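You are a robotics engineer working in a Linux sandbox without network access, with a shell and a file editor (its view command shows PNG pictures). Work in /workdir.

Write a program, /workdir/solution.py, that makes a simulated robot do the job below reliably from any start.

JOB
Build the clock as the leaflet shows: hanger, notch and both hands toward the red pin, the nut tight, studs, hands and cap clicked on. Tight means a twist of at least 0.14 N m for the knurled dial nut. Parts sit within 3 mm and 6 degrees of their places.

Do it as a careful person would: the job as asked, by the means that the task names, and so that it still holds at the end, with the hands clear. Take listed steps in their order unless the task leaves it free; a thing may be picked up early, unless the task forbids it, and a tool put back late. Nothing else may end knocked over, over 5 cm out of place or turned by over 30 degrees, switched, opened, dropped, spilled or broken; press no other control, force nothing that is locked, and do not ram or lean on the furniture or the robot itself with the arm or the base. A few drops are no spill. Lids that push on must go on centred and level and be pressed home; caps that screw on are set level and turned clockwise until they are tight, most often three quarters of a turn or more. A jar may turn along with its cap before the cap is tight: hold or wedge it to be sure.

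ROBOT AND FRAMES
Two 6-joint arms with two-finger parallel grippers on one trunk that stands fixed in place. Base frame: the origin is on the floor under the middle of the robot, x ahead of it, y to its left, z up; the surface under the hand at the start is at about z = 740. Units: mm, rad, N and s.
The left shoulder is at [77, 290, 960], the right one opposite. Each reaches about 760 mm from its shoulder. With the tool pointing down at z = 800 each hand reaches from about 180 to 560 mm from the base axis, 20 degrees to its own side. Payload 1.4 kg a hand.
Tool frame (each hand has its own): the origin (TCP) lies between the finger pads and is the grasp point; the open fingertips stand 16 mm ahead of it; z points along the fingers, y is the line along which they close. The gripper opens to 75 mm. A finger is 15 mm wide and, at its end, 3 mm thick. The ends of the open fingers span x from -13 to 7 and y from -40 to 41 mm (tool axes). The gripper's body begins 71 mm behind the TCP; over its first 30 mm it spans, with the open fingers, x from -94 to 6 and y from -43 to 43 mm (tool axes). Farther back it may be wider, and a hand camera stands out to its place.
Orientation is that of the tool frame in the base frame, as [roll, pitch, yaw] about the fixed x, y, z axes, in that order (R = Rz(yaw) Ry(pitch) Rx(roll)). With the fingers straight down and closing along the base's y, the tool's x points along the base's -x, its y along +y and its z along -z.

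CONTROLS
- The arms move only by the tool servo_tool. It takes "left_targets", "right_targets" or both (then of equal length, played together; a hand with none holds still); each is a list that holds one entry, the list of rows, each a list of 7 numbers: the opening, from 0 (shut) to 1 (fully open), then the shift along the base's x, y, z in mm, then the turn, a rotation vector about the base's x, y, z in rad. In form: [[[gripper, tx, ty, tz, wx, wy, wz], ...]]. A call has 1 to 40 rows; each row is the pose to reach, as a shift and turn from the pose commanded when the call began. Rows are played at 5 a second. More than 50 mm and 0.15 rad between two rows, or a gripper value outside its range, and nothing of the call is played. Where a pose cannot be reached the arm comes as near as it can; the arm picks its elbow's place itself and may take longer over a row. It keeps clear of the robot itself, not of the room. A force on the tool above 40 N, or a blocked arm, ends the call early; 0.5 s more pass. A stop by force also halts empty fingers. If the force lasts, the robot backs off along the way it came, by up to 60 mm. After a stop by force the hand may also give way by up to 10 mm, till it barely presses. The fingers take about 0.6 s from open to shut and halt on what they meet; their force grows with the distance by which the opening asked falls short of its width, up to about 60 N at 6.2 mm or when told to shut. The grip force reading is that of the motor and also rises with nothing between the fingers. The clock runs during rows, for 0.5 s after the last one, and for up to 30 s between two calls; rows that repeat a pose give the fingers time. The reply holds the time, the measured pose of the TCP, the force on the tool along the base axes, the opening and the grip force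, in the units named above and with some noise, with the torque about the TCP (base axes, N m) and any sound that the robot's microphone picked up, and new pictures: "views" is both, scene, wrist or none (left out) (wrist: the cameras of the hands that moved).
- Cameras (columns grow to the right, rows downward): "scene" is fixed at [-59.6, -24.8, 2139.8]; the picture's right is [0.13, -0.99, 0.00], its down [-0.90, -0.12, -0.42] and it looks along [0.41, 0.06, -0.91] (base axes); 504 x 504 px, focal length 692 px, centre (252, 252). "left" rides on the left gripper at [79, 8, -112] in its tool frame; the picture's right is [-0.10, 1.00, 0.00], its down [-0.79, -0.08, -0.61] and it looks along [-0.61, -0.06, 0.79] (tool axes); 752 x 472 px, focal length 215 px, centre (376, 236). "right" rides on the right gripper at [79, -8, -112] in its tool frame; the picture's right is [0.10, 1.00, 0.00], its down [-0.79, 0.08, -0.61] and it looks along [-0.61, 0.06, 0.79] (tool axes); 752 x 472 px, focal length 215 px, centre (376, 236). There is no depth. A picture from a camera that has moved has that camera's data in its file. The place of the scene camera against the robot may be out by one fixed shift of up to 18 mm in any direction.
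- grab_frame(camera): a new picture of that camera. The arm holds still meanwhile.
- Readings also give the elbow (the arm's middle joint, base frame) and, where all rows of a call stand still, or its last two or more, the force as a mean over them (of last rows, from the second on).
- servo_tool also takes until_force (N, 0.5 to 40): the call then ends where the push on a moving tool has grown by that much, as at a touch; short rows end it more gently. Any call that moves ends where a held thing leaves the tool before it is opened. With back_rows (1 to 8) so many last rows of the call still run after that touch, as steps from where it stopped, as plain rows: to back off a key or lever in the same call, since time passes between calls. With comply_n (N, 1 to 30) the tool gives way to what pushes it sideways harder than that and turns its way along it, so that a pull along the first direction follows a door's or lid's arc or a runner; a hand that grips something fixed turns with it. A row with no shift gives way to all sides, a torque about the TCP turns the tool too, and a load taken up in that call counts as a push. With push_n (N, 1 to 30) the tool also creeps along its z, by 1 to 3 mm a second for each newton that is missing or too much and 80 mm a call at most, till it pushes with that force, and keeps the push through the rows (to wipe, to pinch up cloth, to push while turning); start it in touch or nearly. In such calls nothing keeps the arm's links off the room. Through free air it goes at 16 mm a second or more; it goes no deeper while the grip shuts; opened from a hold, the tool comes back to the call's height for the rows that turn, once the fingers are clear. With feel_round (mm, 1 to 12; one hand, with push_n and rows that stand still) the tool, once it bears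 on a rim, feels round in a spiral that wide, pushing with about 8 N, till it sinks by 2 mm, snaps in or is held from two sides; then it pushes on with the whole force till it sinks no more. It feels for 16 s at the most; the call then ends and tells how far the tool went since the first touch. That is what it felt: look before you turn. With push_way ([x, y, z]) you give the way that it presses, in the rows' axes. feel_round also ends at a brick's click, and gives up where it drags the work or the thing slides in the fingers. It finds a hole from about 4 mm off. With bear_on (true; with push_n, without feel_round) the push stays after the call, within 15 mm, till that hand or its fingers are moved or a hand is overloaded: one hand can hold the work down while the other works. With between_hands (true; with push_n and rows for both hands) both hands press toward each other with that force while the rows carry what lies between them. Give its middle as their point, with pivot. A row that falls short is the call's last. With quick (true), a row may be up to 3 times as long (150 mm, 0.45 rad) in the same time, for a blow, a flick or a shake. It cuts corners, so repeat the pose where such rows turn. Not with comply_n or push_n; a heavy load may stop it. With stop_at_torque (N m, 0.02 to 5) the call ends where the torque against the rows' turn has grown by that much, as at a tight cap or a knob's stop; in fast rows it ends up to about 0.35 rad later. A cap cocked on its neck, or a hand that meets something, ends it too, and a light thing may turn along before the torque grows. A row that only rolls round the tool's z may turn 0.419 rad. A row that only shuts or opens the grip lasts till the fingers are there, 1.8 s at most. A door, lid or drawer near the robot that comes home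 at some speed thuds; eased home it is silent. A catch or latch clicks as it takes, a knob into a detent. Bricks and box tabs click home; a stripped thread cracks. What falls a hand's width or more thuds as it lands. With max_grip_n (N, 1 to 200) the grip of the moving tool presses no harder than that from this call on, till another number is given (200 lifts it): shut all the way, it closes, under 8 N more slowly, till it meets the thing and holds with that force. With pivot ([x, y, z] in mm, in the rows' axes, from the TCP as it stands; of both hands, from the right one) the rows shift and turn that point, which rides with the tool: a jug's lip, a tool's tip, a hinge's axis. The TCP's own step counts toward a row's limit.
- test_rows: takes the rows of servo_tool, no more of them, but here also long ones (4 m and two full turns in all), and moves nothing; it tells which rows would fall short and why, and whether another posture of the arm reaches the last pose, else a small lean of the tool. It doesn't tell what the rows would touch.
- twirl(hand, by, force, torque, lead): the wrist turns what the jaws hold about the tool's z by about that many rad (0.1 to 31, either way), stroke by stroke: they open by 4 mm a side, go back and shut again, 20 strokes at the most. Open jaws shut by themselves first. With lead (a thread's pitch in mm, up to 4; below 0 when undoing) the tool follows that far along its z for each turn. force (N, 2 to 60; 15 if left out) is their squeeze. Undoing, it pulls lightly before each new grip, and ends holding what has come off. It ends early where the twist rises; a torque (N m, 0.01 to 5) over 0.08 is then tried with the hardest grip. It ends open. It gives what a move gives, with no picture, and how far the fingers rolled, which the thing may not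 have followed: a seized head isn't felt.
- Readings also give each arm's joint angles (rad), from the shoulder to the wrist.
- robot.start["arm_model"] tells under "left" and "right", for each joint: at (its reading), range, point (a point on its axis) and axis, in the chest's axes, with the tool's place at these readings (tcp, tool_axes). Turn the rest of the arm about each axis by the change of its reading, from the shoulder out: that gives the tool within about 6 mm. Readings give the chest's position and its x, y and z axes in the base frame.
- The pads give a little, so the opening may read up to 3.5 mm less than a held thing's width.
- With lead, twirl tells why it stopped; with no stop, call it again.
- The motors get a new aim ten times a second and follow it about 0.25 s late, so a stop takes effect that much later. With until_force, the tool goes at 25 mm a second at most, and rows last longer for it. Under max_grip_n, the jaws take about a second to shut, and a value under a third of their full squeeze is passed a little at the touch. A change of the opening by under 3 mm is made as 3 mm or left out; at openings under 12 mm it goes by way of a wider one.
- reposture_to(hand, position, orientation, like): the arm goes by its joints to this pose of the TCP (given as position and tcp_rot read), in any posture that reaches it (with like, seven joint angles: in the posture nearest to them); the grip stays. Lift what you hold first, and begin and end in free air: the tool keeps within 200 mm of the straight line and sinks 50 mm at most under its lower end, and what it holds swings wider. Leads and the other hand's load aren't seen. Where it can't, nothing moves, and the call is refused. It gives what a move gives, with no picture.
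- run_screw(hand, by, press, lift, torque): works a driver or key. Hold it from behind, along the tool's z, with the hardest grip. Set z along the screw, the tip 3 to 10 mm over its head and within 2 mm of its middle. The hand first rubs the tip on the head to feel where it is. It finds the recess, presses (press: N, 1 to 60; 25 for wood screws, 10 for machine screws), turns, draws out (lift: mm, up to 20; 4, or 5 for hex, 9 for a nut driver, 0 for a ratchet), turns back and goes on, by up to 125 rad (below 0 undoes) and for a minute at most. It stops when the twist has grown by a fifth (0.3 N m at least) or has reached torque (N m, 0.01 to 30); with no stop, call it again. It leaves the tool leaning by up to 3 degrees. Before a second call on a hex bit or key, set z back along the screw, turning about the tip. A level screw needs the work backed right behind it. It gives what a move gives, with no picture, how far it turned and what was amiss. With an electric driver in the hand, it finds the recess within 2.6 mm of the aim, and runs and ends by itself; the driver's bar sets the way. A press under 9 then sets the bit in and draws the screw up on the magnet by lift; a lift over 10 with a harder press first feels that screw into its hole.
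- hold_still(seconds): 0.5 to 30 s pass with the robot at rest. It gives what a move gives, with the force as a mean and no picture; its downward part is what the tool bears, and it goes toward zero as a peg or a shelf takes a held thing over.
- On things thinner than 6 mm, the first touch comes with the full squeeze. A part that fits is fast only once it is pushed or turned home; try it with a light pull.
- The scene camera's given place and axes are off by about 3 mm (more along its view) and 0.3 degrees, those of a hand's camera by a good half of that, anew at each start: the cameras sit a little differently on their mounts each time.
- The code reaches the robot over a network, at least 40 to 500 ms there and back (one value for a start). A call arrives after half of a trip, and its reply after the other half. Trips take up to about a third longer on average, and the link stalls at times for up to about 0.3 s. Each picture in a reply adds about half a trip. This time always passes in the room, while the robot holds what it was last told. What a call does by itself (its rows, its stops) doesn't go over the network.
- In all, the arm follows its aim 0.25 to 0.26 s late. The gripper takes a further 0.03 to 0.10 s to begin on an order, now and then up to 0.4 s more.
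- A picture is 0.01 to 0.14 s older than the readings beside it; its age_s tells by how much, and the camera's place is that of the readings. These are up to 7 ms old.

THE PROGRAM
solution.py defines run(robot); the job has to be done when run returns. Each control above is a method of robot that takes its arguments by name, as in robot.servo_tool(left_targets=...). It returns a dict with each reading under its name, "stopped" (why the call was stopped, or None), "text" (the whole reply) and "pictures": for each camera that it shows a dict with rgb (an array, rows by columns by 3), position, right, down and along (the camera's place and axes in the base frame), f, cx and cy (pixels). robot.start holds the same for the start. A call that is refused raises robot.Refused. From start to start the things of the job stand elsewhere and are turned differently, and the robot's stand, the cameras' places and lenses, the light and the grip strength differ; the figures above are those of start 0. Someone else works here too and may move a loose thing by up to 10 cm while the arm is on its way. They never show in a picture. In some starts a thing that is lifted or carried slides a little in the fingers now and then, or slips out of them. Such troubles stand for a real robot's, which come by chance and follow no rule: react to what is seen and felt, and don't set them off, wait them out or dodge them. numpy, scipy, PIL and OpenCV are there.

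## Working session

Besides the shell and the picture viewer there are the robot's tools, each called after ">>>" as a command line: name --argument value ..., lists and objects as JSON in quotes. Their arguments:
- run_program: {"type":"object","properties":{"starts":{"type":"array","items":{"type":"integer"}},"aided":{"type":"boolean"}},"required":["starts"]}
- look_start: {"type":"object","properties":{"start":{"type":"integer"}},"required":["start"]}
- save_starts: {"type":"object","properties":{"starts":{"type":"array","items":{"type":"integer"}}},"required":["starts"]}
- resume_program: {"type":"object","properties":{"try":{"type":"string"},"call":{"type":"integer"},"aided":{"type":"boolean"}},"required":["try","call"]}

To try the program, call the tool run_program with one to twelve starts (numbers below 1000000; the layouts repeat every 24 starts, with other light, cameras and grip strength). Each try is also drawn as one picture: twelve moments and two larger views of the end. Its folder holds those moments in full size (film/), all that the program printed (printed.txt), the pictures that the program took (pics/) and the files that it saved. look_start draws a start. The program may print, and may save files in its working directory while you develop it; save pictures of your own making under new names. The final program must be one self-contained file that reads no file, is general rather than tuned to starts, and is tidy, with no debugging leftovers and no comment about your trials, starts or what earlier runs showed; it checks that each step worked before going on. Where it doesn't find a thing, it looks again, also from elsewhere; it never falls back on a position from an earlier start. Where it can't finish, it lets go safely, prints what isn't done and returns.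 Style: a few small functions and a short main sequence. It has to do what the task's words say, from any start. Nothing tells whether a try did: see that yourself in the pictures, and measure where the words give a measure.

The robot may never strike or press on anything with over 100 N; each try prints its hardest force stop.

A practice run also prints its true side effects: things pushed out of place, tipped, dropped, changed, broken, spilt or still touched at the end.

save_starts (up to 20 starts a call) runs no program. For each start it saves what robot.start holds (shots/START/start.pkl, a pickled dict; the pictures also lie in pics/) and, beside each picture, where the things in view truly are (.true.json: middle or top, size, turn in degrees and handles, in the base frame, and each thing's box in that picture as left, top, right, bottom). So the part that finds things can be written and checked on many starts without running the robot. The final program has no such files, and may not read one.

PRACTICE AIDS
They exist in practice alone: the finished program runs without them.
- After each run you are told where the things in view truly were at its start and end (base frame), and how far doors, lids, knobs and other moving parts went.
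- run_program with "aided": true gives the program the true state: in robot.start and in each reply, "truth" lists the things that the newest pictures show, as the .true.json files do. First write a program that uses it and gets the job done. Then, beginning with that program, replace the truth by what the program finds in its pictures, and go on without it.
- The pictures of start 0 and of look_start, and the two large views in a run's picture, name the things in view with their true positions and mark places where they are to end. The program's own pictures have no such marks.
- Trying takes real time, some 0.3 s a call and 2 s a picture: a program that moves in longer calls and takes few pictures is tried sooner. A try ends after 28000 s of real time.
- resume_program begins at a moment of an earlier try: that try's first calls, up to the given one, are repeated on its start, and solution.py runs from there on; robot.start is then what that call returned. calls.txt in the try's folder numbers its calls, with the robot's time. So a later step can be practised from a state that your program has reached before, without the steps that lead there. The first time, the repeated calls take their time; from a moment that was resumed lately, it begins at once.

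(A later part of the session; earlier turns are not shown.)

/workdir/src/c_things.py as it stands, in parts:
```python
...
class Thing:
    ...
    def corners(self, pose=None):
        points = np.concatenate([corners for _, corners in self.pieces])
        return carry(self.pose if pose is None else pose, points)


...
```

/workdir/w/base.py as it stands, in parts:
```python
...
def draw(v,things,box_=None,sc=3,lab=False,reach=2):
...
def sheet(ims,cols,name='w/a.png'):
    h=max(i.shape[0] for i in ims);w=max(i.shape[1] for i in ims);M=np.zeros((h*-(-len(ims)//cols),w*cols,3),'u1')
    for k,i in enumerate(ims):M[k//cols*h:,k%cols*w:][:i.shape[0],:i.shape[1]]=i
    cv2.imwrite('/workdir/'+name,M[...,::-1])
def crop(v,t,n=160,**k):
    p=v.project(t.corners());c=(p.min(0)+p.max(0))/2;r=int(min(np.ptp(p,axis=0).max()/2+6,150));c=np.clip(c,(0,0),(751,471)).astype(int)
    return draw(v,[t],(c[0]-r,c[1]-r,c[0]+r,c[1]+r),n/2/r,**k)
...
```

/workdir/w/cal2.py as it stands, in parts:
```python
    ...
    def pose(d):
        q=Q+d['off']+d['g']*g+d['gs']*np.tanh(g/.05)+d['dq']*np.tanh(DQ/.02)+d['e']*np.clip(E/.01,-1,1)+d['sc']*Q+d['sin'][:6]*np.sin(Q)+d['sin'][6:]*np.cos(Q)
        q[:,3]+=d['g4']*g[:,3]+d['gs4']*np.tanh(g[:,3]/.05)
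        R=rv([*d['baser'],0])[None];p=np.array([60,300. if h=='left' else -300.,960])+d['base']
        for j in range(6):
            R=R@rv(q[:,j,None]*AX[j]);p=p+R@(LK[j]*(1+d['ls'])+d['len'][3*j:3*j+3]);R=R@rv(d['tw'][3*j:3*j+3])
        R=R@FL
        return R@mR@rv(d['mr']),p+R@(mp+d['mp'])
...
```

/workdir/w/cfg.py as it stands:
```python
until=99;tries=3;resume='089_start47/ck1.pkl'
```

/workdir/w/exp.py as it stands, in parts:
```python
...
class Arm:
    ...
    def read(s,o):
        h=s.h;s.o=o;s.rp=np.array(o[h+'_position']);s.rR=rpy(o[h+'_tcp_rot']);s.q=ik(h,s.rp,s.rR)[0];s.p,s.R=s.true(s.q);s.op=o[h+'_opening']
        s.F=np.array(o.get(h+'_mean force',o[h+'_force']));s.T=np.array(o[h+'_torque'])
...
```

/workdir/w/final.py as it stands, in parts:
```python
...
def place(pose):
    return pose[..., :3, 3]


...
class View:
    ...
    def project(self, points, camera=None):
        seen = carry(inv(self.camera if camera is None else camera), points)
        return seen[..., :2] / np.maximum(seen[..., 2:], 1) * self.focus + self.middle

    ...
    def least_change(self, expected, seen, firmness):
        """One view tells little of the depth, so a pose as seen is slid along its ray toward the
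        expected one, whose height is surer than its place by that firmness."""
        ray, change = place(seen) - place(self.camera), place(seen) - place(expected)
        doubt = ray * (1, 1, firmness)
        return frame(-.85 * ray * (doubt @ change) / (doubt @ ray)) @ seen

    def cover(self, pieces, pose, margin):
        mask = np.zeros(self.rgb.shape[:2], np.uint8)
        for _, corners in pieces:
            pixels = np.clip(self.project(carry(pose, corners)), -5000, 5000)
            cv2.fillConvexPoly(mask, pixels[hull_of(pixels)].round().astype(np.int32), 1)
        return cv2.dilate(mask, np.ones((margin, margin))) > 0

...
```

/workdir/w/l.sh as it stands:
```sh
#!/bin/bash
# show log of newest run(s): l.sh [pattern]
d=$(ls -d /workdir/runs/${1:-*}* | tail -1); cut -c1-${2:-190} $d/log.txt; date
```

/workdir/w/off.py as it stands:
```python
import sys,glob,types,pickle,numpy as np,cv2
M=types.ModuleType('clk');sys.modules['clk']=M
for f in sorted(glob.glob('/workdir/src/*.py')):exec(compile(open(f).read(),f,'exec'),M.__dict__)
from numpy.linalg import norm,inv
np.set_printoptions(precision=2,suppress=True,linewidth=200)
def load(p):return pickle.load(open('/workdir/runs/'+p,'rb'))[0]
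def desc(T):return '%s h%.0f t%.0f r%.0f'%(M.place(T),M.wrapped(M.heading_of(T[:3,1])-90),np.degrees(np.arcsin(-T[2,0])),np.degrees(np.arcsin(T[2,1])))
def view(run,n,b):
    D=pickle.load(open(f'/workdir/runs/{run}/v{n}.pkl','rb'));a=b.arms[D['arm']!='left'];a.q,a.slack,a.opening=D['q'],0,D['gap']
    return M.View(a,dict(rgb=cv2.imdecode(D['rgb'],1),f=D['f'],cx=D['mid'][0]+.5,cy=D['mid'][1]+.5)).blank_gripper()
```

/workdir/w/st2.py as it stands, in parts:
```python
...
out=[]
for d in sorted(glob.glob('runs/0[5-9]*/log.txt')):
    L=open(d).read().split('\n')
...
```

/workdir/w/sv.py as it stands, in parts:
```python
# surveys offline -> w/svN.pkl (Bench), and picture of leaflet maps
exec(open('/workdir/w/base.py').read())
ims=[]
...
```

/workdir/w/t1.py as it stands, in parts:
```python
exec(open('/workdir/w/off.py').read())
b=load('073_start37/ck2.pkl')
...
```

View /workdir/w/a.png

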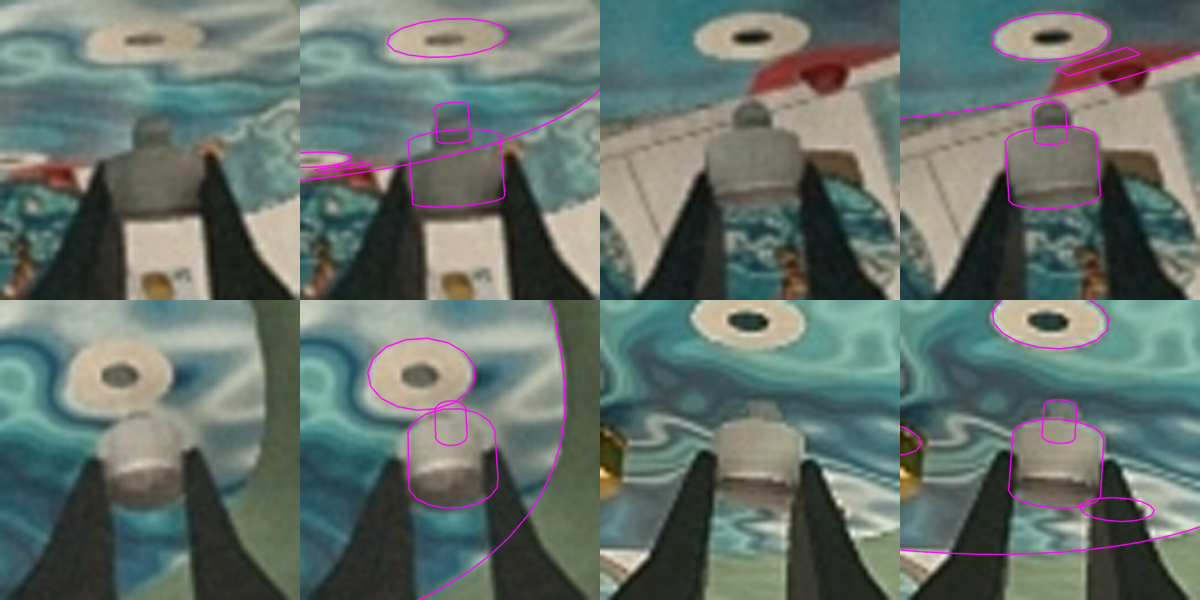

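```bash
cd /workdir && cat > w/tmp.py <<'E'
exec(open('/workdir/w/off.py').read())
globals().update({k:v for k,v in M.__dict__.items() if not k.startswith('__') and k not in('load','view','desc')})
import re,os
src=open('/workdir/w/base.py').read();exec(src[src.index('PAL='):src.index('def crop')])
ims=[];N=0
for d in sorted(glob.glob('/workdir/runs/0[789]*')):
    run=os.path.basename(d)
    if not os.path.exists(d+'/log.txt'):continue
    cks=sorted(glob.glob(d+'/ck*.pkl'))
    if not cks:continue
    try:b=pickle.load(open(cks[0],'rb'))[0]
    except Exception as e:continue
    for l in open(d+'/log.txt'):
        m=re.match(r'(\d+) +hold change \[(.*?)\].*held \[(.*?)\]',l)
        if not m or not os.path.exists(f'{d}/v{m[1]}.pkl'):continue
        D=pickle.load(open(f'{d}/v{m[1]}.pkl','rb'));name,pose,o=D['fits'][0];N+=1
        held=np.array(m[3].split(),float);ch=np.array(m[2].split(),float)
        p0=pose.copy();p0[:3,3]=held-ch
        v=view(run,m[1],b);t=Thing(name,p0);o1=fit(t,[v],(2,2,2,0,0,.1))
        v.labels[(v.labels!=UNSEEN)&v.cover(t.pieces,p0,15)]|=LABEL[t.pieces[0][0]]|LABEL['table']
        u=Thing(name,p0);o2=fit(u,[v],(2,2,2,0,0,.1))
        a,c=place(v.least_change(p0,t.pose,1)),place(v.least_change(p0,u.pose,1))
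        if o1<.36 or name=='stud':print(run,m[1],name,'%.2f %.2f'%(o1,o2),'col',a-place(p0),'free',c-place(p0),'**' if o1<.36 else '')
        if o1<.36:
            p=v.project(u.corners());c=((p.min(0)+p.max(0))/2).astype(int);r=36
            ims.append(draw(v,[u],(c[0]-r,c[1]-r,c[0]+r,c[1]+r),4,reach=0))
print(N);sheet(ims[:20],5)
E
python3 w/tmp.py
```

```text
070_start46 324 stud 0.63 0.47 col [ 0.62 -0.4   1.32] free [-1.29  0.53 -2.47] 
070_start46 348 stud 0.49 0.79 col [-0.38  0.6  -0.32] free [-0.29  0.69 -0.27] 
070_start46 372 stud 0.45 0.81 col [-0.01 -0.25  0.52] free [-0.18 -0.2   0.63] 
070_start46 426 stud 0.62 0.85 col [-0.12  0.07  0.2 ] free [-0.33 -0.11  0.39] 
070_start46 482 stud 0.45 0.85 col [0.21 0.39 0.15] free [-0.25 -0.21  0.72] 
072_start27 102 rubber washer 0.31 0.92 col [1.14 0.03 0.17] free [ 1.28 -0.39 -0.02] **
072_start27 287 stud 0.57 0.63 col [ 0.77 -0.36  0.32] free [ 0.21 -0.37  0.29] 
072_start27 479 stud 0.44 0.79 col [ 0.29 -0.53  0.33] free [ 0.6  -0.58  0.35] 
072_start36 297 stud 0.67 0.86 col [ 0.47 -0.09  0.42] free [ 0.57 -0.13  0.22] 
072_start36 345 stud 0.32 0.67 col [ 0.76  0.03 -0.05] free [ 0.66 -0.23 -0.25] **
072_start36 372 stud 0.61 0.87 col [0.3  0.08 0.39] free [ 0.19 -0.    0.48] 
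072_start36 396 stud 0.68 0.82 col [0.71 0.4  0.75] free [0.54 0.5  0.76] 
073_start37 458 stud 0.47 0.78 col [ 0.63 -0.61  0.44] free [0.09 0.06 0.65] 
073_start37 477 stud 0.82 0.76 col [1.33 0.58 0.9 ] free [ 0.76 -0.02  0.9 ] 
073_start37 515 stud 0.54 0.77 col [ 0.03 -0.26  0.79] free [ 0.01 -0.22  0.85] 
073_start51 285 stud 0.58 0.66 col [ 0.48 -0.69  0.81] free [ 0.38 -0.15  1.1 ] 
073_start51 306 stud 0.46 0.78 col [0.59 0.05 0.9 ] free [ 0.68 -0.09  0.86] 
073_start51 326 stud 0.65 0.70 col [0.12 0.08 0.59] free [-0.    0.26  0.49] 
073_start51 404 stud 0.29 0.60 col [-1.03  0.91 -0.24] free [-1.26  0.12 -1.01] **
073_start51 491 stud 0.17 0.90 col [-0.31  0.48  0.13] free [-0.33 -0.35  0.33] **
073_start51 516 hour hand 0.00 0.99 col [0. 0. 0.] free [ 0.75 -0.15  0.53] **
074_start26 376 stud 0.63 0.84 col [0.56 0.04 1.02] free [0.65 0.13 1.03] 
074_start26 490 stud 0.30 0.68 col [ 0.22 -0.06  0.3 ] free [-0.2   0.18  0.04] **
074_start26 509 stud 0.54 0.81 col [0.14 0.06 1.68] free [0.46 0.35 1.38] 
074_start39 487 stud 0.67 0.81 col [ 0.74 -0.03  0.71] free [ 0.57 -0.02  0.63] 
074_start39 508 stud 0.00 0.67 col [0.11 0.22 1.12] free [-0.11  0.15  0.48] **
074_start39 529 stud 0.43 0.72 col [ 0.22 -0.18  1.01] free [ 0.08 -0.24  0.91] 
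074_start39 550 stud 0.52 0.75 col [0.07 0.47 0.49] free [0.11 0.38 0.4 ] 
080_start25 281 stud 0.50 0.78 col [ 0.95 -0.11  1.16] free [0.62 0.03 1.23] 
080_start25 363 stud 0.63 0.74 col [ 0.54 -0.58  0.83] free [ 0.21 -0.26  0.84] 
080_start25 389 stud 0.62 0.73 col [0.96 1.8  0.31] free [ 0.09 -0.21  0.56] 
080_start25 458 stud 0.35 0.58 col [1.03 0.34 1.53] free [ 0.49  1.   -1.43] **
080_start25 479 stud 0.24 0.62 col [ 0.78 -0.65  1.06] free [0.82 0.53 0.62] **
080_start25 550 stud 0.39 0.56 col [0.13 0.22 1.18] free [0.58 0.19 0.87] 
080_start25 581 stud 0.00 0.61 col [0. 0. 0.] free [ 0.22 -0.68 -0.94] **
080_start25 681 stud 0.00 0.73 col [0. 0. 0.] free [-1.2  -0.56 -0.7 ] **
080_start25 768 stud 0.00 0.51 col [0. 0. 0.] free [ 1.76 -0.72 -0.04] **
082_start50 305 stud 0.33 0.83 col [ 0.43 -0.23  0.82] free [-0.4   0.13  0.75] **
082_start50 327 stud 0.00 0.73 col [ 1.   -0.96  0.35] free [ 0.01 -0.25  0.28] **
082_start50 356 stud 0.36 0.51 col [0.29 0.13 0.73] free [ 0.58 -0.11 -0.29] 
082_start50 376 stud 0.78 0.83 col [0.52 0.56 0.56] free [0.6  0.58 0.59] 
083_start53 271 stud 0.60 0.84 col [ 0.08 -0.03  0.8 ] free [ 0.11 -0.06  0.51] 
083_start53 303 stud 0.57 0.57 col [ 0.27 -0.26  0.61] free [-0.04 -0.22  1.06] 
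083_start53 347 stud 0.47 0.63 col [-0.35  1.04 -0.81] free [-0.52  0.78 -0.81] 
083_start53 372 stud 0.38 0.76 col [0.92 0.89 2.1 ] free [ 0.14 -0.21  1.2 ] 
083_start53 394 stud 0.49 0.70 col [0.54 0.53 0.23] free [ 0.1  -0.18  0.98] 
084_start61 308 stud 0.33 0.74 col [ 0.42  2.04 -0.25] free [ 0.08 -0.21  0.17] **
084_start61 328 stud 0.64 0.86 col [ 0.63 -0.14  0.11] free [ 0.64 -0.22  0.11] 
084_start61 348 stud 0.45 0.74 col [0.55 0.06 0.83] free [ 0.04 -0.18  0.97] 
084_start61 369 stud 0.35 0.56 col [-0.38  0.98  0.22] free [ 0.47 -0.45 -1.06] **
086_start66 285 stud 0.47 0.80 col [0.32 1.15 0.29] free [ 0.66 -0.13  0.36] 
086_start66 309 stud 0.77 0.85 col [ 0.45 -0.24  0.46] free [ 0.46 -0.21  0.47] 
086_start66 331 stud 0.58 0.68 col [ 0.36 -0.28  1.19] free [ 0.46 -0.09  0.96] 
086_start66 354 stud 0.57 0.74 col [ 1.7  -0.09  1.21] free [ 0.03 -0.15  0.98] 
086_start66 461 hour hand 0.00 0.98 col [0. 0. 0.] free [ 0.04  0.03 -0.46] **
088_start55 236 nut 0.36 0.50 col [0.94 0.63 0.88] free [ 0.68  0.41 -0.02] **
088_start55 332 stud 0.31 0.61 col [0.83 2.07 0.09] free [-0.18  0.61  0.  ] **
088_start55 354 stud 0.64 0.83 col [ 0.09 -0.1   1.23] free [ 0.42 -0.36  0.8 ] 
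088_start55 377 stud 0.56 0.67 col [ 0.71 -0.15  1.83] free [ 0.23 -0.29 -0.62] 
088_start55 400 stud 0.31 0.64 col [0.65 0.1  0.52] free [-0.42 -0.08 -2.34] **
093_start47 309 stud 0.00 0.64 col [1.91 3.5  2.01] free [-0.29  0.06  0.23] **
093_start47 377 stud 0.40 0.74 col [-0.29  1.36  0.13] free [ 0.09 -0.39  0.27] 
093_start47 404 stud 0.25 0.81 col [0.19 0.06 0.32] free [-0.01 -0.19  0.55] **
093_start47 425 stud 0.57 0.79 col [0.55 0.06 1.15] free [0.4  0.21 1.09] 
093_start47 447 stud 0.67 0.72 col [0.27 0.45 1.32] free [-0.21 -0.24 -2.31] 
146
```

View /workdir/w/a.png

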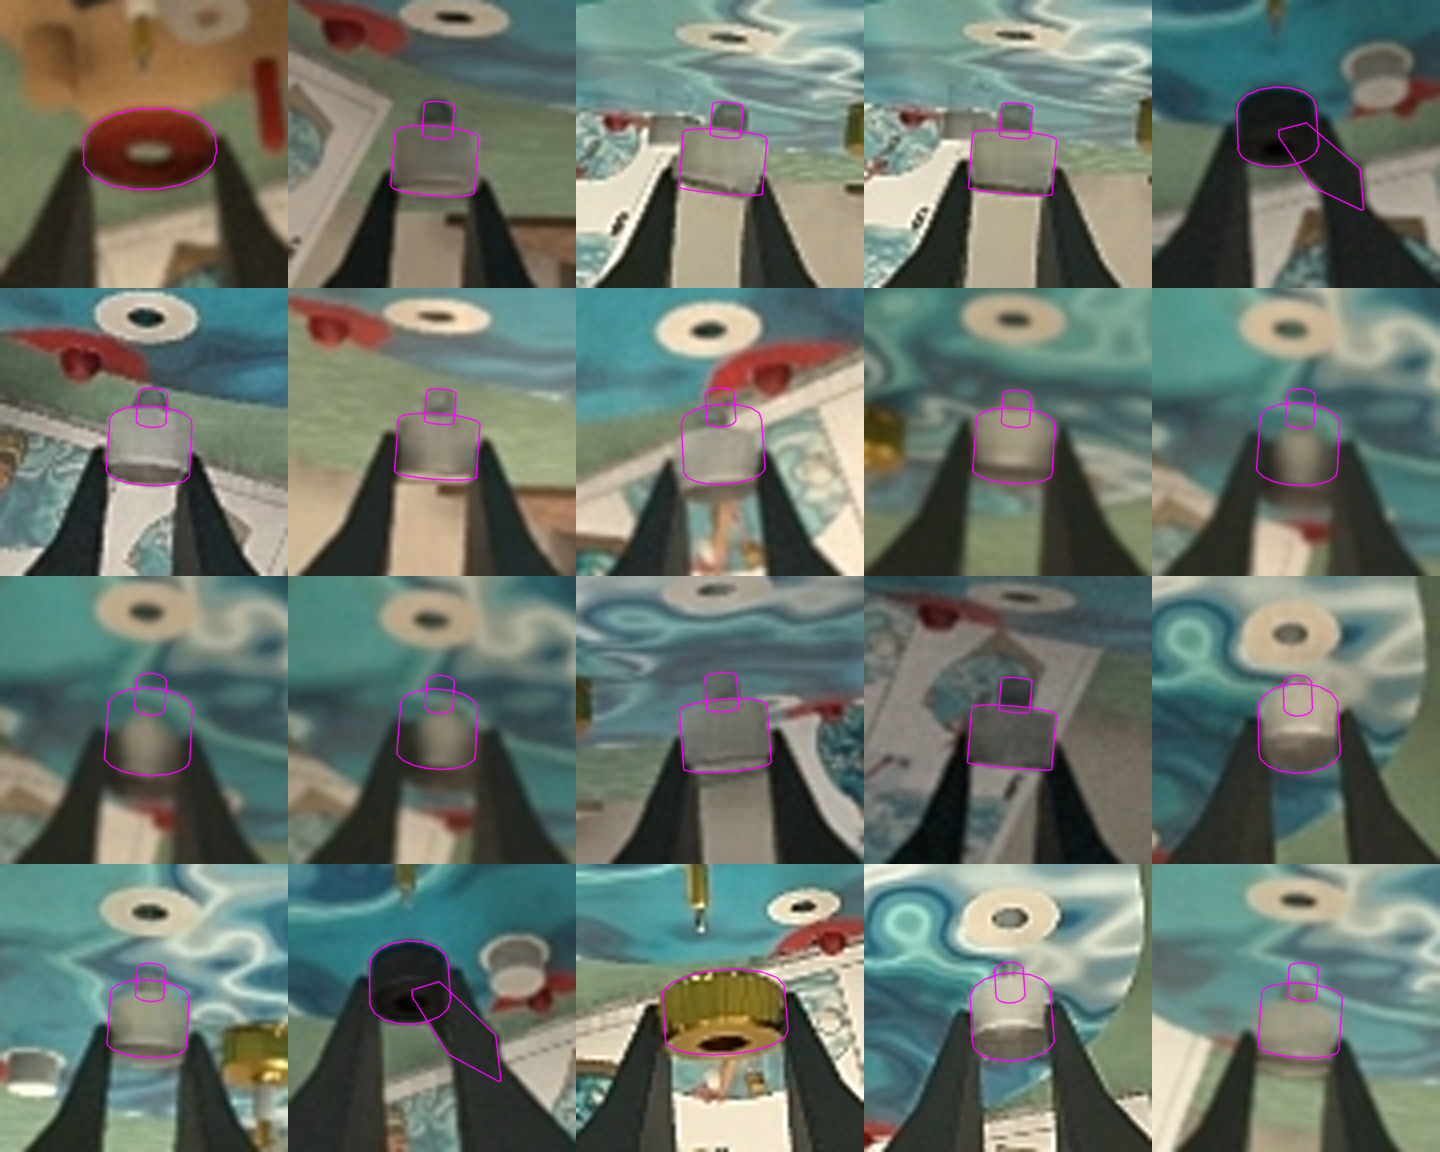

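```bash
cd /workdir && echo "until=99;tries=4" > w/cfg.py
```

```text
(no output)
```

>>> run_program --starts '[43]' --aided true

```text
start 43: the program ran to its end; ended at 2209 s after 632 calls; force stops 0; side effects: none; picture: runs/094_start43/film.png
truly, at the start (base frame, mm): clock movement middle [362.0, 230.0, 769.0], turned -40.0 degrees; poured dial middle [625.0, 385.0, 795.0], turned -125.0 degrees; rubber washer middle [404.0, 82.0, 741.0], turned -168.0 degrees; brass washer middle [411.0, -37.0, 741.0], turned 144.0 degrees; knurled dial nut middle [447.0, 103.0, 744.0], turned -92.0 degrees; hour stud middle [632.0, 269.0, 747.0], turned -139.0 degrees; hour stud middle [482.0, -152.0, 747.0], turned -148.0 degrees; hour stud middle [581.0, 16.0, 747.0], turned -65.0 degrees; hour stud middle [396.0, -202.0, 747.0], turned 74.0 degrees; short hour hand middle [499.0, 446.0, 744.0], turned -71.0 degrees; long minute hand middle [468.0, 247.0, 744.0], turned 99.0 degrees; centre cap middle [739.0, -190.0, 745.0], turned -33.0 degrees
truly, at the end (base frame, mm): clock movement middle [582.0, 150.0, 799.0], turned -90.0 degrees; poured dial middle [570.0, 150.0, 792.0], turned -90.0 degrees; brass washer middle [571.0, 150.0, 796.0], turned 26.0 degrees; knurled dial nut middle [571.0, 150.0, 801.0], turned -133.0 degrees; hour stud middle [570.0, 216.0, 797.0], turned -116.0 degrees; hour stud middle [504.0, 149.0, 797.0], turned -128.0 degrees; hour stud middle [636.0, 150.0, 797.0], turned -96.0 degrees; hour stud middle [571.0, 84.0, 797.0], turned 93.0 degrees; short hour hand middle [590.0, 151.0, 812.0], turned -89.0 degrees; long minute hand middle [603.0, 150.0, 820.0], turned -91.0 degrees; centre cap middle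 [571.0, 150.0, 830.0], turned -14.0 degrees
the left arm stopped: stopped in row 3 (left hand): the held thing left the tool; the commanded pose is now the measured one
the stud doesn't click
the stud doesn't click
the cap doesn't find its seat
END at step 15 of 15 calls 632 time 2208.8 real 2216
```

```bash
cd /workdir && w/l.sh 094 170 | grep -v "twist\|stroke\|press \|gap \|can_follow" | sed 's/  */ /g; s/ F \[.*//' | awk '/===== 1 /{f=1} /===== 2/{f=0} /===== 8/{f=1} /===== 12/{f=0} /===== 14/{f=1} /=====|##|!!|push|False/{if(!f)print} f{print}' | head -220
```

```text
===== 0 finding the parts call 0 time 0 real 0
===== 1 making room call 72 time 190.60 real 163
===== 2 the movement call 72 time 190.60 real 176
75 still False None yaw None TRUE [319.0, 191.0, 769.0] yaw -40.0 tilt 0
## movement [ 0.3 -0.3 0.5]
## built_in movement 0.44 [ 1. -0.2 0. ] -0.02
===== 3 the rubber washer call 98 time 294.00 real 222
## built_in rubber washer 0.59 [-1.3 -0.1 0.6] 0.00
===== 4 the dial call 124 time 365.20 real 262
## dial 0.55 [627.7 387.4 792.3]
## dial in hand 0.74 [-2. -2.9 -1.7] [-0.2 0.2 -1. ] off [-5.7 -5.4 70.7] [ 0. 1. -1.4]
## dial in hand 0.73 [ 0. 1.2 -0.3] [-0. 0. 0.] off [-2.6 0.3 58.5] [-0.2 -0.4 0.3]
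## dial on 0.72 [-1.9 -2.3 0.8] [-0.1 0.2 0.5]
===== 5 the brass washer call 154 time 449.90 real 314
 !! 164 stopped in row 3 (left hand): the held thing left the tool; the commanded pose is now the measured one None 
## the left arm stopped: stopped in row 3 (left hand): the held thing left the tool; the commanded pose is now the measured one
## built_in brass washer 0.72 [ 1.2 -1. -0.9] 0.00
===== 6 the nut call 191 time 560.20 real 388
## built_in nut 0.40 [0.1 0.9 0.2] 0.00
===== 7 tightening the nut call 213 time 615.30 real 441
 !! 277 stopped in row 21 (left hand): the torque grew by the amount asked; the commanded pose is now the measured one None 
===== 8 stud 1 call 285 time 1020.40 real 888
288 pick left stud [631. 269.3 740. ] lean 0 [627.5 271.3 766.7] h-30 t30 r0
290 still True [631.1 269.7 740. ] yaw 0.00 TRUE [632.0, 269.0, 747.0] yaw -139.0 tilt 0
292 sink l [-2. 1.9 -1.6]
294 picked, opening 12.20 tool off [-0.3 1.6 -2.2]
294 line_up left [564.5 216.9 814.5] h-10 t30 r-0 spare 96
297 hold change [ 0.4 -0.2 0. ] 0.0 deg seat change [ 0.5 -0.7 -0.2] held [569. 215.5 809.1] TRUE [569.0, 216.0, 817.0] yaw -117.0 tilt 3
300 sink r [ 2.7 2.1 14. ]
304 sink l [ 0.9 -0.8 4. ]
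 !! 305 None snap 
305 push l 23 moved [-0.4 -0.5 -0.5] snap
306 built [569.5 216. 790. ]
===== 9 stud 2 call 306 time 1078.80 real 936
308 pick left stud [581.1 16.1 740. ] lean 0 [574.9 15. 765.8] h10 t40 r0
311 still True [580.7 16.4 739.9] yaw 0.00 TRUE [581.0, 16.0, 747.0] yaw -65.0 tilt 0
315 sink l [-2.3 -0.3 -1.1]
317 picked, opening 12.20 tool off [-3.3 0.5 -3.9]
317 line_up left [627.9 154.4 812. ] h-30 t40 r0 spare 59
320 hold change [-0. 0. 0.] 0.0 deg seat change [-0.4 -2.9 -0.5] held [634.5 151.1 809.9] TRUE [636.0, 153.0, 818.0] yaw -105.0 tilt 2
323 sink r [ 1.1 3.7 13.6]
326 sink l [ 5.1 -1.9 8. ]
328 sink l [ 2.9 -3.4 7.7]
330 sink l [ 2. -2.8 7.7]
332 sink l [0.4 0.7 3.7]
333 push l 23 moved [-0.1 0.4 1.9] 
335 sink l [0.2 1. 3.4]
336 push l 27 moved [ 0.1 -0.4 1.3] 
## the stud doesn't click
340 put_down left [580.5 17.1 739.9] lean 0 [571.6 15.5 762. ] h10 t40 r0
345 sink l [ 1.6 -3.3 3. ]
347 search stud [580.5 17.1 739.9]
358 found [582.6 12.9 740. ] lean 0 TRUE [583.0, 13.0, 747.0] yaw -66.0 tilt 0
358 pick left stud [582.6 12.9 740. ] lean 0 [576.3 12.9 765.8] h0 t40 r0
360 still True [582.2 12.7 739.9] yaw 0.00 TRUE [583.0, 13.0, 747.0] yaw -66.0 tilt 0
362 sink l [-2. 1.1 -2. ]
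364 sink l [-1.1 0.3 0.3]
366 picked, opening 12.20 tool off [-0.3 -0.5 0.3]
366 line_up left [630.4 152.9 816.2] h-30 t40 r0 spare 57
369 hold change [-0.1 -0.3 0.7] 0.0 deg seat change [-0.1 -3.1 -0.6] held [634.2 150. 809. ] TRUE [637.0, 151.0, 816.0] yaw -96.0 tilt 1
372 sink r [ 2.2 3.6 13.6]
374 sink l [ 2.5 -1.8 9.6]
376 sink l [ 4.9 -2.2 9.3]
377 sink l [ 0.7 -1.3 9.8]
379 sink l [ 3.6 -1.1 9.5]
381 sink l [ 0.6 -0.6 9.2]
383 sink l [-1.4 1.8 5.3]
 !! 384 None snap 
384 push l 23 moved [-0.2 0.3 -0.4] snap
385 built [635.8 149.9 790. ]
===== 10 stud 3 call 385 time 1355.90 real 1278
387 pick right stud [ 481.8 -152.3 740. ] lean 0 [ 474.9 -154.8 765.2] h20 t45 r0
390 still True [ 486.1 -150.5 741.4] yaw 0.00 TRUE [482.0, -152.0, 747.0] yaw -148.0 tilt 0
395 sink r [3.6 2.8 0.4]
397 picked, opening 11.90 tool off [8.2 4.3 1.8]
397 line_up right [501.2 147.9 815.6] h40 t46 r-0 spare 28
400 hold change [-0.3 -0. 0.9] -0.0 deg seat change [-0.2 -1.1 -0.7] held [501.2 149.6 808.7] TRUE [502.0, 150.0, 816.0] yaw -128.0 tilt 1
403 sink l [ 0.8 -1.1 13.1]
406 sink r [1.1 5.3 9.1]
408 sink r [-0.2 1.6 4.8]
 !! 409 None snap 
409 push r 23 moved [-0.5 0.1 -0.9] snap
410 built [503.4 149.7 790. ]
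===== 11 stud 4 call 410 time 1436.60 real 1368
412 pick right stud [ 396.1 -203. 740. ] lean 0 [ 389. -204.3 765.2] h10 t45 r0
415 still False None yaw None TRUE [396.0, -202.0, 747.0] yaw 74.0 tilt 0
415 search stud [ 396.1 -203. 740. ]
425 found [ 396.7 -203.1 740. ] lean 0 TRUE [396.0, -202.0, 747.0] yaw 74.0 tilt 0
428 sink r [-1.9 0.5 -0.4]
430 picked, opening 12.20 tool off [0.5 1.4 0.4]
430 line_up right [564.6 79.4 815.6] h40 t45 r-0 spare 22
433 hold change [ 0. 0. -0.] -0.0 deg seat change [ 0. -1. -0.6] held [568. 82.7 807.8] TRUE [574.0, 87.0, 818.0] yaw 104.0 tilt 1
436 sink l [ 1.3 0.2 13. ]
439 sink r [2.7 3.6 5.8]
440 push r 23 moved [0.2 1.9 1.7] 
442 sink r [3.8 4.9 5.5]
 !! 443 stopped in row 10 (right hand): the arm was blocked; the commanded pose is now the measured one None 
## the stud doesn't click
450 put_down right [ 396.5 -201.9 740. ] lean 0 [ 390. -203. 765.6] h10 t45 r-0
453 sink r [2.1 2.4 3.5]
455 search stud [ 396.5 -201.9 740. ]
464 found [ 400.3 -200.9 740. ] lean 0 TRUE [400.0, -200.0, 747.0] yaw 74.0 tilt 0
464 pick right stud [ 400.3 -200.9 740. ] lean 0 [ 393.5 -203.4 765.2] h20 t45 r0
466 still True [ 406.5 -199.7 741.9] yaw 0.00 TRUE [400.0, -200.0, 747.0] yaw 74.0 tilt 0
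468 sink r [-1.4 0.6 -1.3]
470 picked, opening 12.20 tool off [5.9 2. 2.3]
470 line_up right [564. 78.9 815.7] h40 t45 r0 spare 22
473 hold change [0.5 0.2 1.7] 0.0 deg seat change [-0.3 -1.2 -0.4] held [568.3 83.9 808.9] TRUE [569.0, 84.0, 816.0] yaw 94.0 tilt 2
476 sink l [ 1.2 -2.1 13. ]
478 sink r [1.4 3. 8.9]
480 sink r [4.2 4.2 8.6]
482 sink r [0.4 1.2 4.6]
 !! 483 None snap 
483 push r 23 moved [ 0.4 -0.4 -0.9] snap
484 built [569.7 83.6 790. ]
===== 12 the hour hand call 484 time 1676.00 real 1590
 !! 503 None snap 
503 push l 23 moved [-0.7 0.2 -0.3] snap
===== 13 the minute hand call 504 time 1737.80 real 1640
 !! 535 None snap 
535 push l 23 moved [-0.4 0.2 -0.3] snap
===== 14 the cap call 536 time 1822.90 real 1706
537 pick right cap [ 739.6 -190.7 740. ] lean 0 [ 730.6 -192.3 757.9] h10 t55 r0
540 still False None yaw None TRUE [739.0, -190.0, 745.0] yaw -33.0 tilt 0
540 search cap [ 739.6 -190.7 740. ]
543 found [ 740.4 -190.6 740. ] lean 0 TRUE [739.0, -190.0, 745.0] yaw -33.0 tilt 0
546 sink r [-2.4 0.4 -2.8]
548 sink r [ 0.4 1. -1.4]
550 picked, opening 11.90 tool off [-0.3 0.9 -2.8]
550 line_up right [562.4 143.8 839.6] h40 t55 r-0 spare 18
553 hold change [ 0.2 0.1 -0.3] 0.0 deg seat change [-0.8 -1.1 -0.6] held [568.3 150.9 840.2] TRUE [568.0, 150.0, 847.0] yaw -3.0 tilt 0
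555 sink r [1. 3.4 7.2]
557 sink r [2.7 1.7 6.9]
559 sink r [3.5 1.2 7. ]
561 sink r [1.7 0.3 7. ]
 !! 562 stopped in row 11 (right hand): the arm was blocked; the commanded pose is now the measured one None 
566 sink r [-2.2 -3.4 1.7]
 !! 567 stopped in row 9 (right hand): the arm was blocked; the commanded pose is now the measured one None 
568 sink r [-1.4 -2.2 2.5]
 !! 569 stopped in row 10 (right hand): the arm was blocked; the commanded pose is now the measured one None 
570 sink r [-0.6 -1.8 2.2]
 !! 571 stopped in row 8 (right hand): the arm was blocked (hand on something outside); the commanded pose is now the measured one None 
572 sink r [ 0.7 -3. 2.4]
573 sink r [-0.3 -1.5 2.2]
574 sink r [-0.2 -1.6 2.4]
575 sink r [ 0.4 -2. 2.8]
576 sink r [ 0.6 -1.8 2.5]
577 sink r [ 0.2 -1.5 2.5]
578 sink r [ 0.3 -1.5 2.4]
579 sink r [ 0.2 -1.8 2.2]
580 sink r [ 0.3 -1.5 2.3]
581 sink r [ 0.7 -1.9 2.3]
582 sink r [ 0.8 -1.7 2.5]
583 sink r [ 0.7 -2.1 2.4]
584 sink r [ 0.6 -1.4 2.3]
585 sink r [ 0.6 -1.5 2.4]
586 sink r [ 0.6 -1.9 2.3]
587 sink r [ 0.7 -1.8 2.2]
588 sink r [ 0.6 -1.8 2.4]
## the cap doesn't find its seat
593 put_down right [ 740.3 -189.7 740. ] lean 0 [ 731.1 -191.3 755.1] h10 t55 r-0
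596 sink r [ 2. -1.3 4. ]
598 pick right cap [ 742.3 -191.1 740. ] lean 0 [ 733.6 -194.3 757.9] h20 t55 r-0
601 still True [ 741.3 -191.6 739.6] yaw 0.00 TRUE [741.0, -193.0, 745.0] yaw -33.0 tilt 0
605 sink r [ 1.6 -0.1 0.6]
607 picked, opening 11.50 tool off [ 1.4 -0.8 -2. ]
607 line_up right [564.2 145.3 840.8] h40 t56 r-0 spare 17
610 hold change [0.4 0.3 0. ] -0.0 deg seat change [-1. -1.6 -0.6] held [567.5 149.6 839.1] TRUE [568.0, 150.0, 845.0] yaw -13.0 tilt 1
612 sink r [0.9 4. 7. ]
614 sink r [3.2 1.8 7. ]
616 sink r [2.6 2. 6.9]
618 sink r [1.2 0.2 7. ]
 !! 619 stopped in row 11 (right hand): the arm was blocked; the commanded pose is now the measured one None 
623 sink r [-4.1 -2.9 2.2]
 !! 624 stopped in row 9 (right hand): the arm was blocked; the commanded pose is now the measured one None 
625 sink r [-1.5 1. 3.9]
 !! 626 stopped in row 9 (right hand): the arm was blocked; the commanded pose is now the measured one snap 
627 built [569.6 149.8 824.5]
## END at step 15 of 15 calls 632 time 2208.80 real 2216
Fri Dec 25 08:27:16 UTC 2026
```

```bash
cd /workdir && cat > w/stat.py <<'E'
import glob,re,collections,os
rows=[]
for d in sorted(glob.glob('/workdir/runs/0[789]*')+glob.glob('/workdir/runs/1*')):
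    if not os.path.exists(d+'/log.txt'):continue
    cur=None;name=None
    for l in open(d+'/log.txt'):
        m=re.match(r'\d+ pick (\w+) ([a-z ]+) \[',l)
        if m:name=m[2]
        m=re.match(r'\d+ line_up (\w+) .* t(-?\d+) r.* spare (-?\d+)',l)
        if m:cur=dict(run=d[14:17],name=name,arm=m[1],t=int(m[2]),sp=int(m[3]),s=0,p=0,b=0,ok=None);rows.append(cur)
        if cur:
            cur['s']+=f"sink {cur['arm'][0]}" in l;cur['p']+=' push ' in l;cur['b']+='blocked' in l
            if ' built ' in l:cur['ok']=True;cur=None
            elif l.startswith('## the'):cur['ok']=False;cur=None
G=collections.defaultdict(list)
for r in rows:
    if r['name'] in('stud','cap','hour hand','minute hand') and r['run']!='080':G[(r['name'][:4],r['arm'][0],5*round(r['t']/5))].append(r)
for k in sorted(G):print(k,' '.join(f"{r['sp']}:{r['s']}/{r['p']}{'B' if r['b'] else ''}{'' if r['ok'] else '!!'}" for r in G[k]))
E
python3 w/stat.py
```

```text
('cap', 'l', 25) 46:1/1
('cap', 'l', 30) 83:1/1 24:3/2 107:5/1 37:2/1
('cap', 'l', 35) 71:3/1 37:2/1
('cap', 'r', 35) 47:1/1
('cap', 'r', 40) 94:3/1
('cap', 'r', 55) 18:24/0B!! 17:6/0B
('hour', 'l', 25) 81:2/1 103:1/1 92:2/1
('hour', 'l', 30) 57:1/1 87:2/1 93:3/1 15:24/10!! 58:1/1 76:2/1
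('hour', 'r', 30) 50:1/1
('hour', 'r', 35) 51:1/1
('minu', 'l', 15) 15:5/1
('minu', 'l', 20) 78:6/1
('minu', 'l', 25) 73:3/1 91:1/1 75:2/1
('minu', 'l', 30) 85:6/1 55:2/1 57:1/1 56:1/1
('minu', 'r', 30) 43:1/1
('stud', 'l', 25) 114:1/1 95:1/1 114:1/1 122:2/1 112:6/1
('stud', 'l', 30) 78:1/1!! 77:24/0!! 56:12/1 76:2/1 49:2/2!! 49:4/1 54:1/1 96:1/1 96:1/1
('stud', 'l', 35) 140:1/1 85:2/1 36:1/1
('stud', 'l', 40) 45:2/1 40:1/1 59:5/2!! 57:6/1
('stud', 'l', 45) 186:1/1 116:1/1
('stud', 'l', 50) 158:1/1 159:1/1 215:2/2!!
('stud', 'r', 30) 73:1/1 69:1/1 88:2/1
('stud', 'r', 35) 88:3/1 42:2/1
('stud', 'r', 40) 234:0/0B!! 234:0/0B!! 233:0/0B!! 126:2/1 41:1/1 52:2/1 41:1/1 149:1/1 149:1/1 54:1/1 42:1/1 39:1/1 48:2/1 49:5/1 42:2/1 40:4/1
('stud', 'r', 45) 145:1/1 42:1/1 38:3/1 28:2/1 22:2/1B!! 22:3/1
('stud', 'r', 50) 50:3/2 45:2/1
('stud', 'r', 55) 95:24/7!! 95:3/1 96:6/1
```

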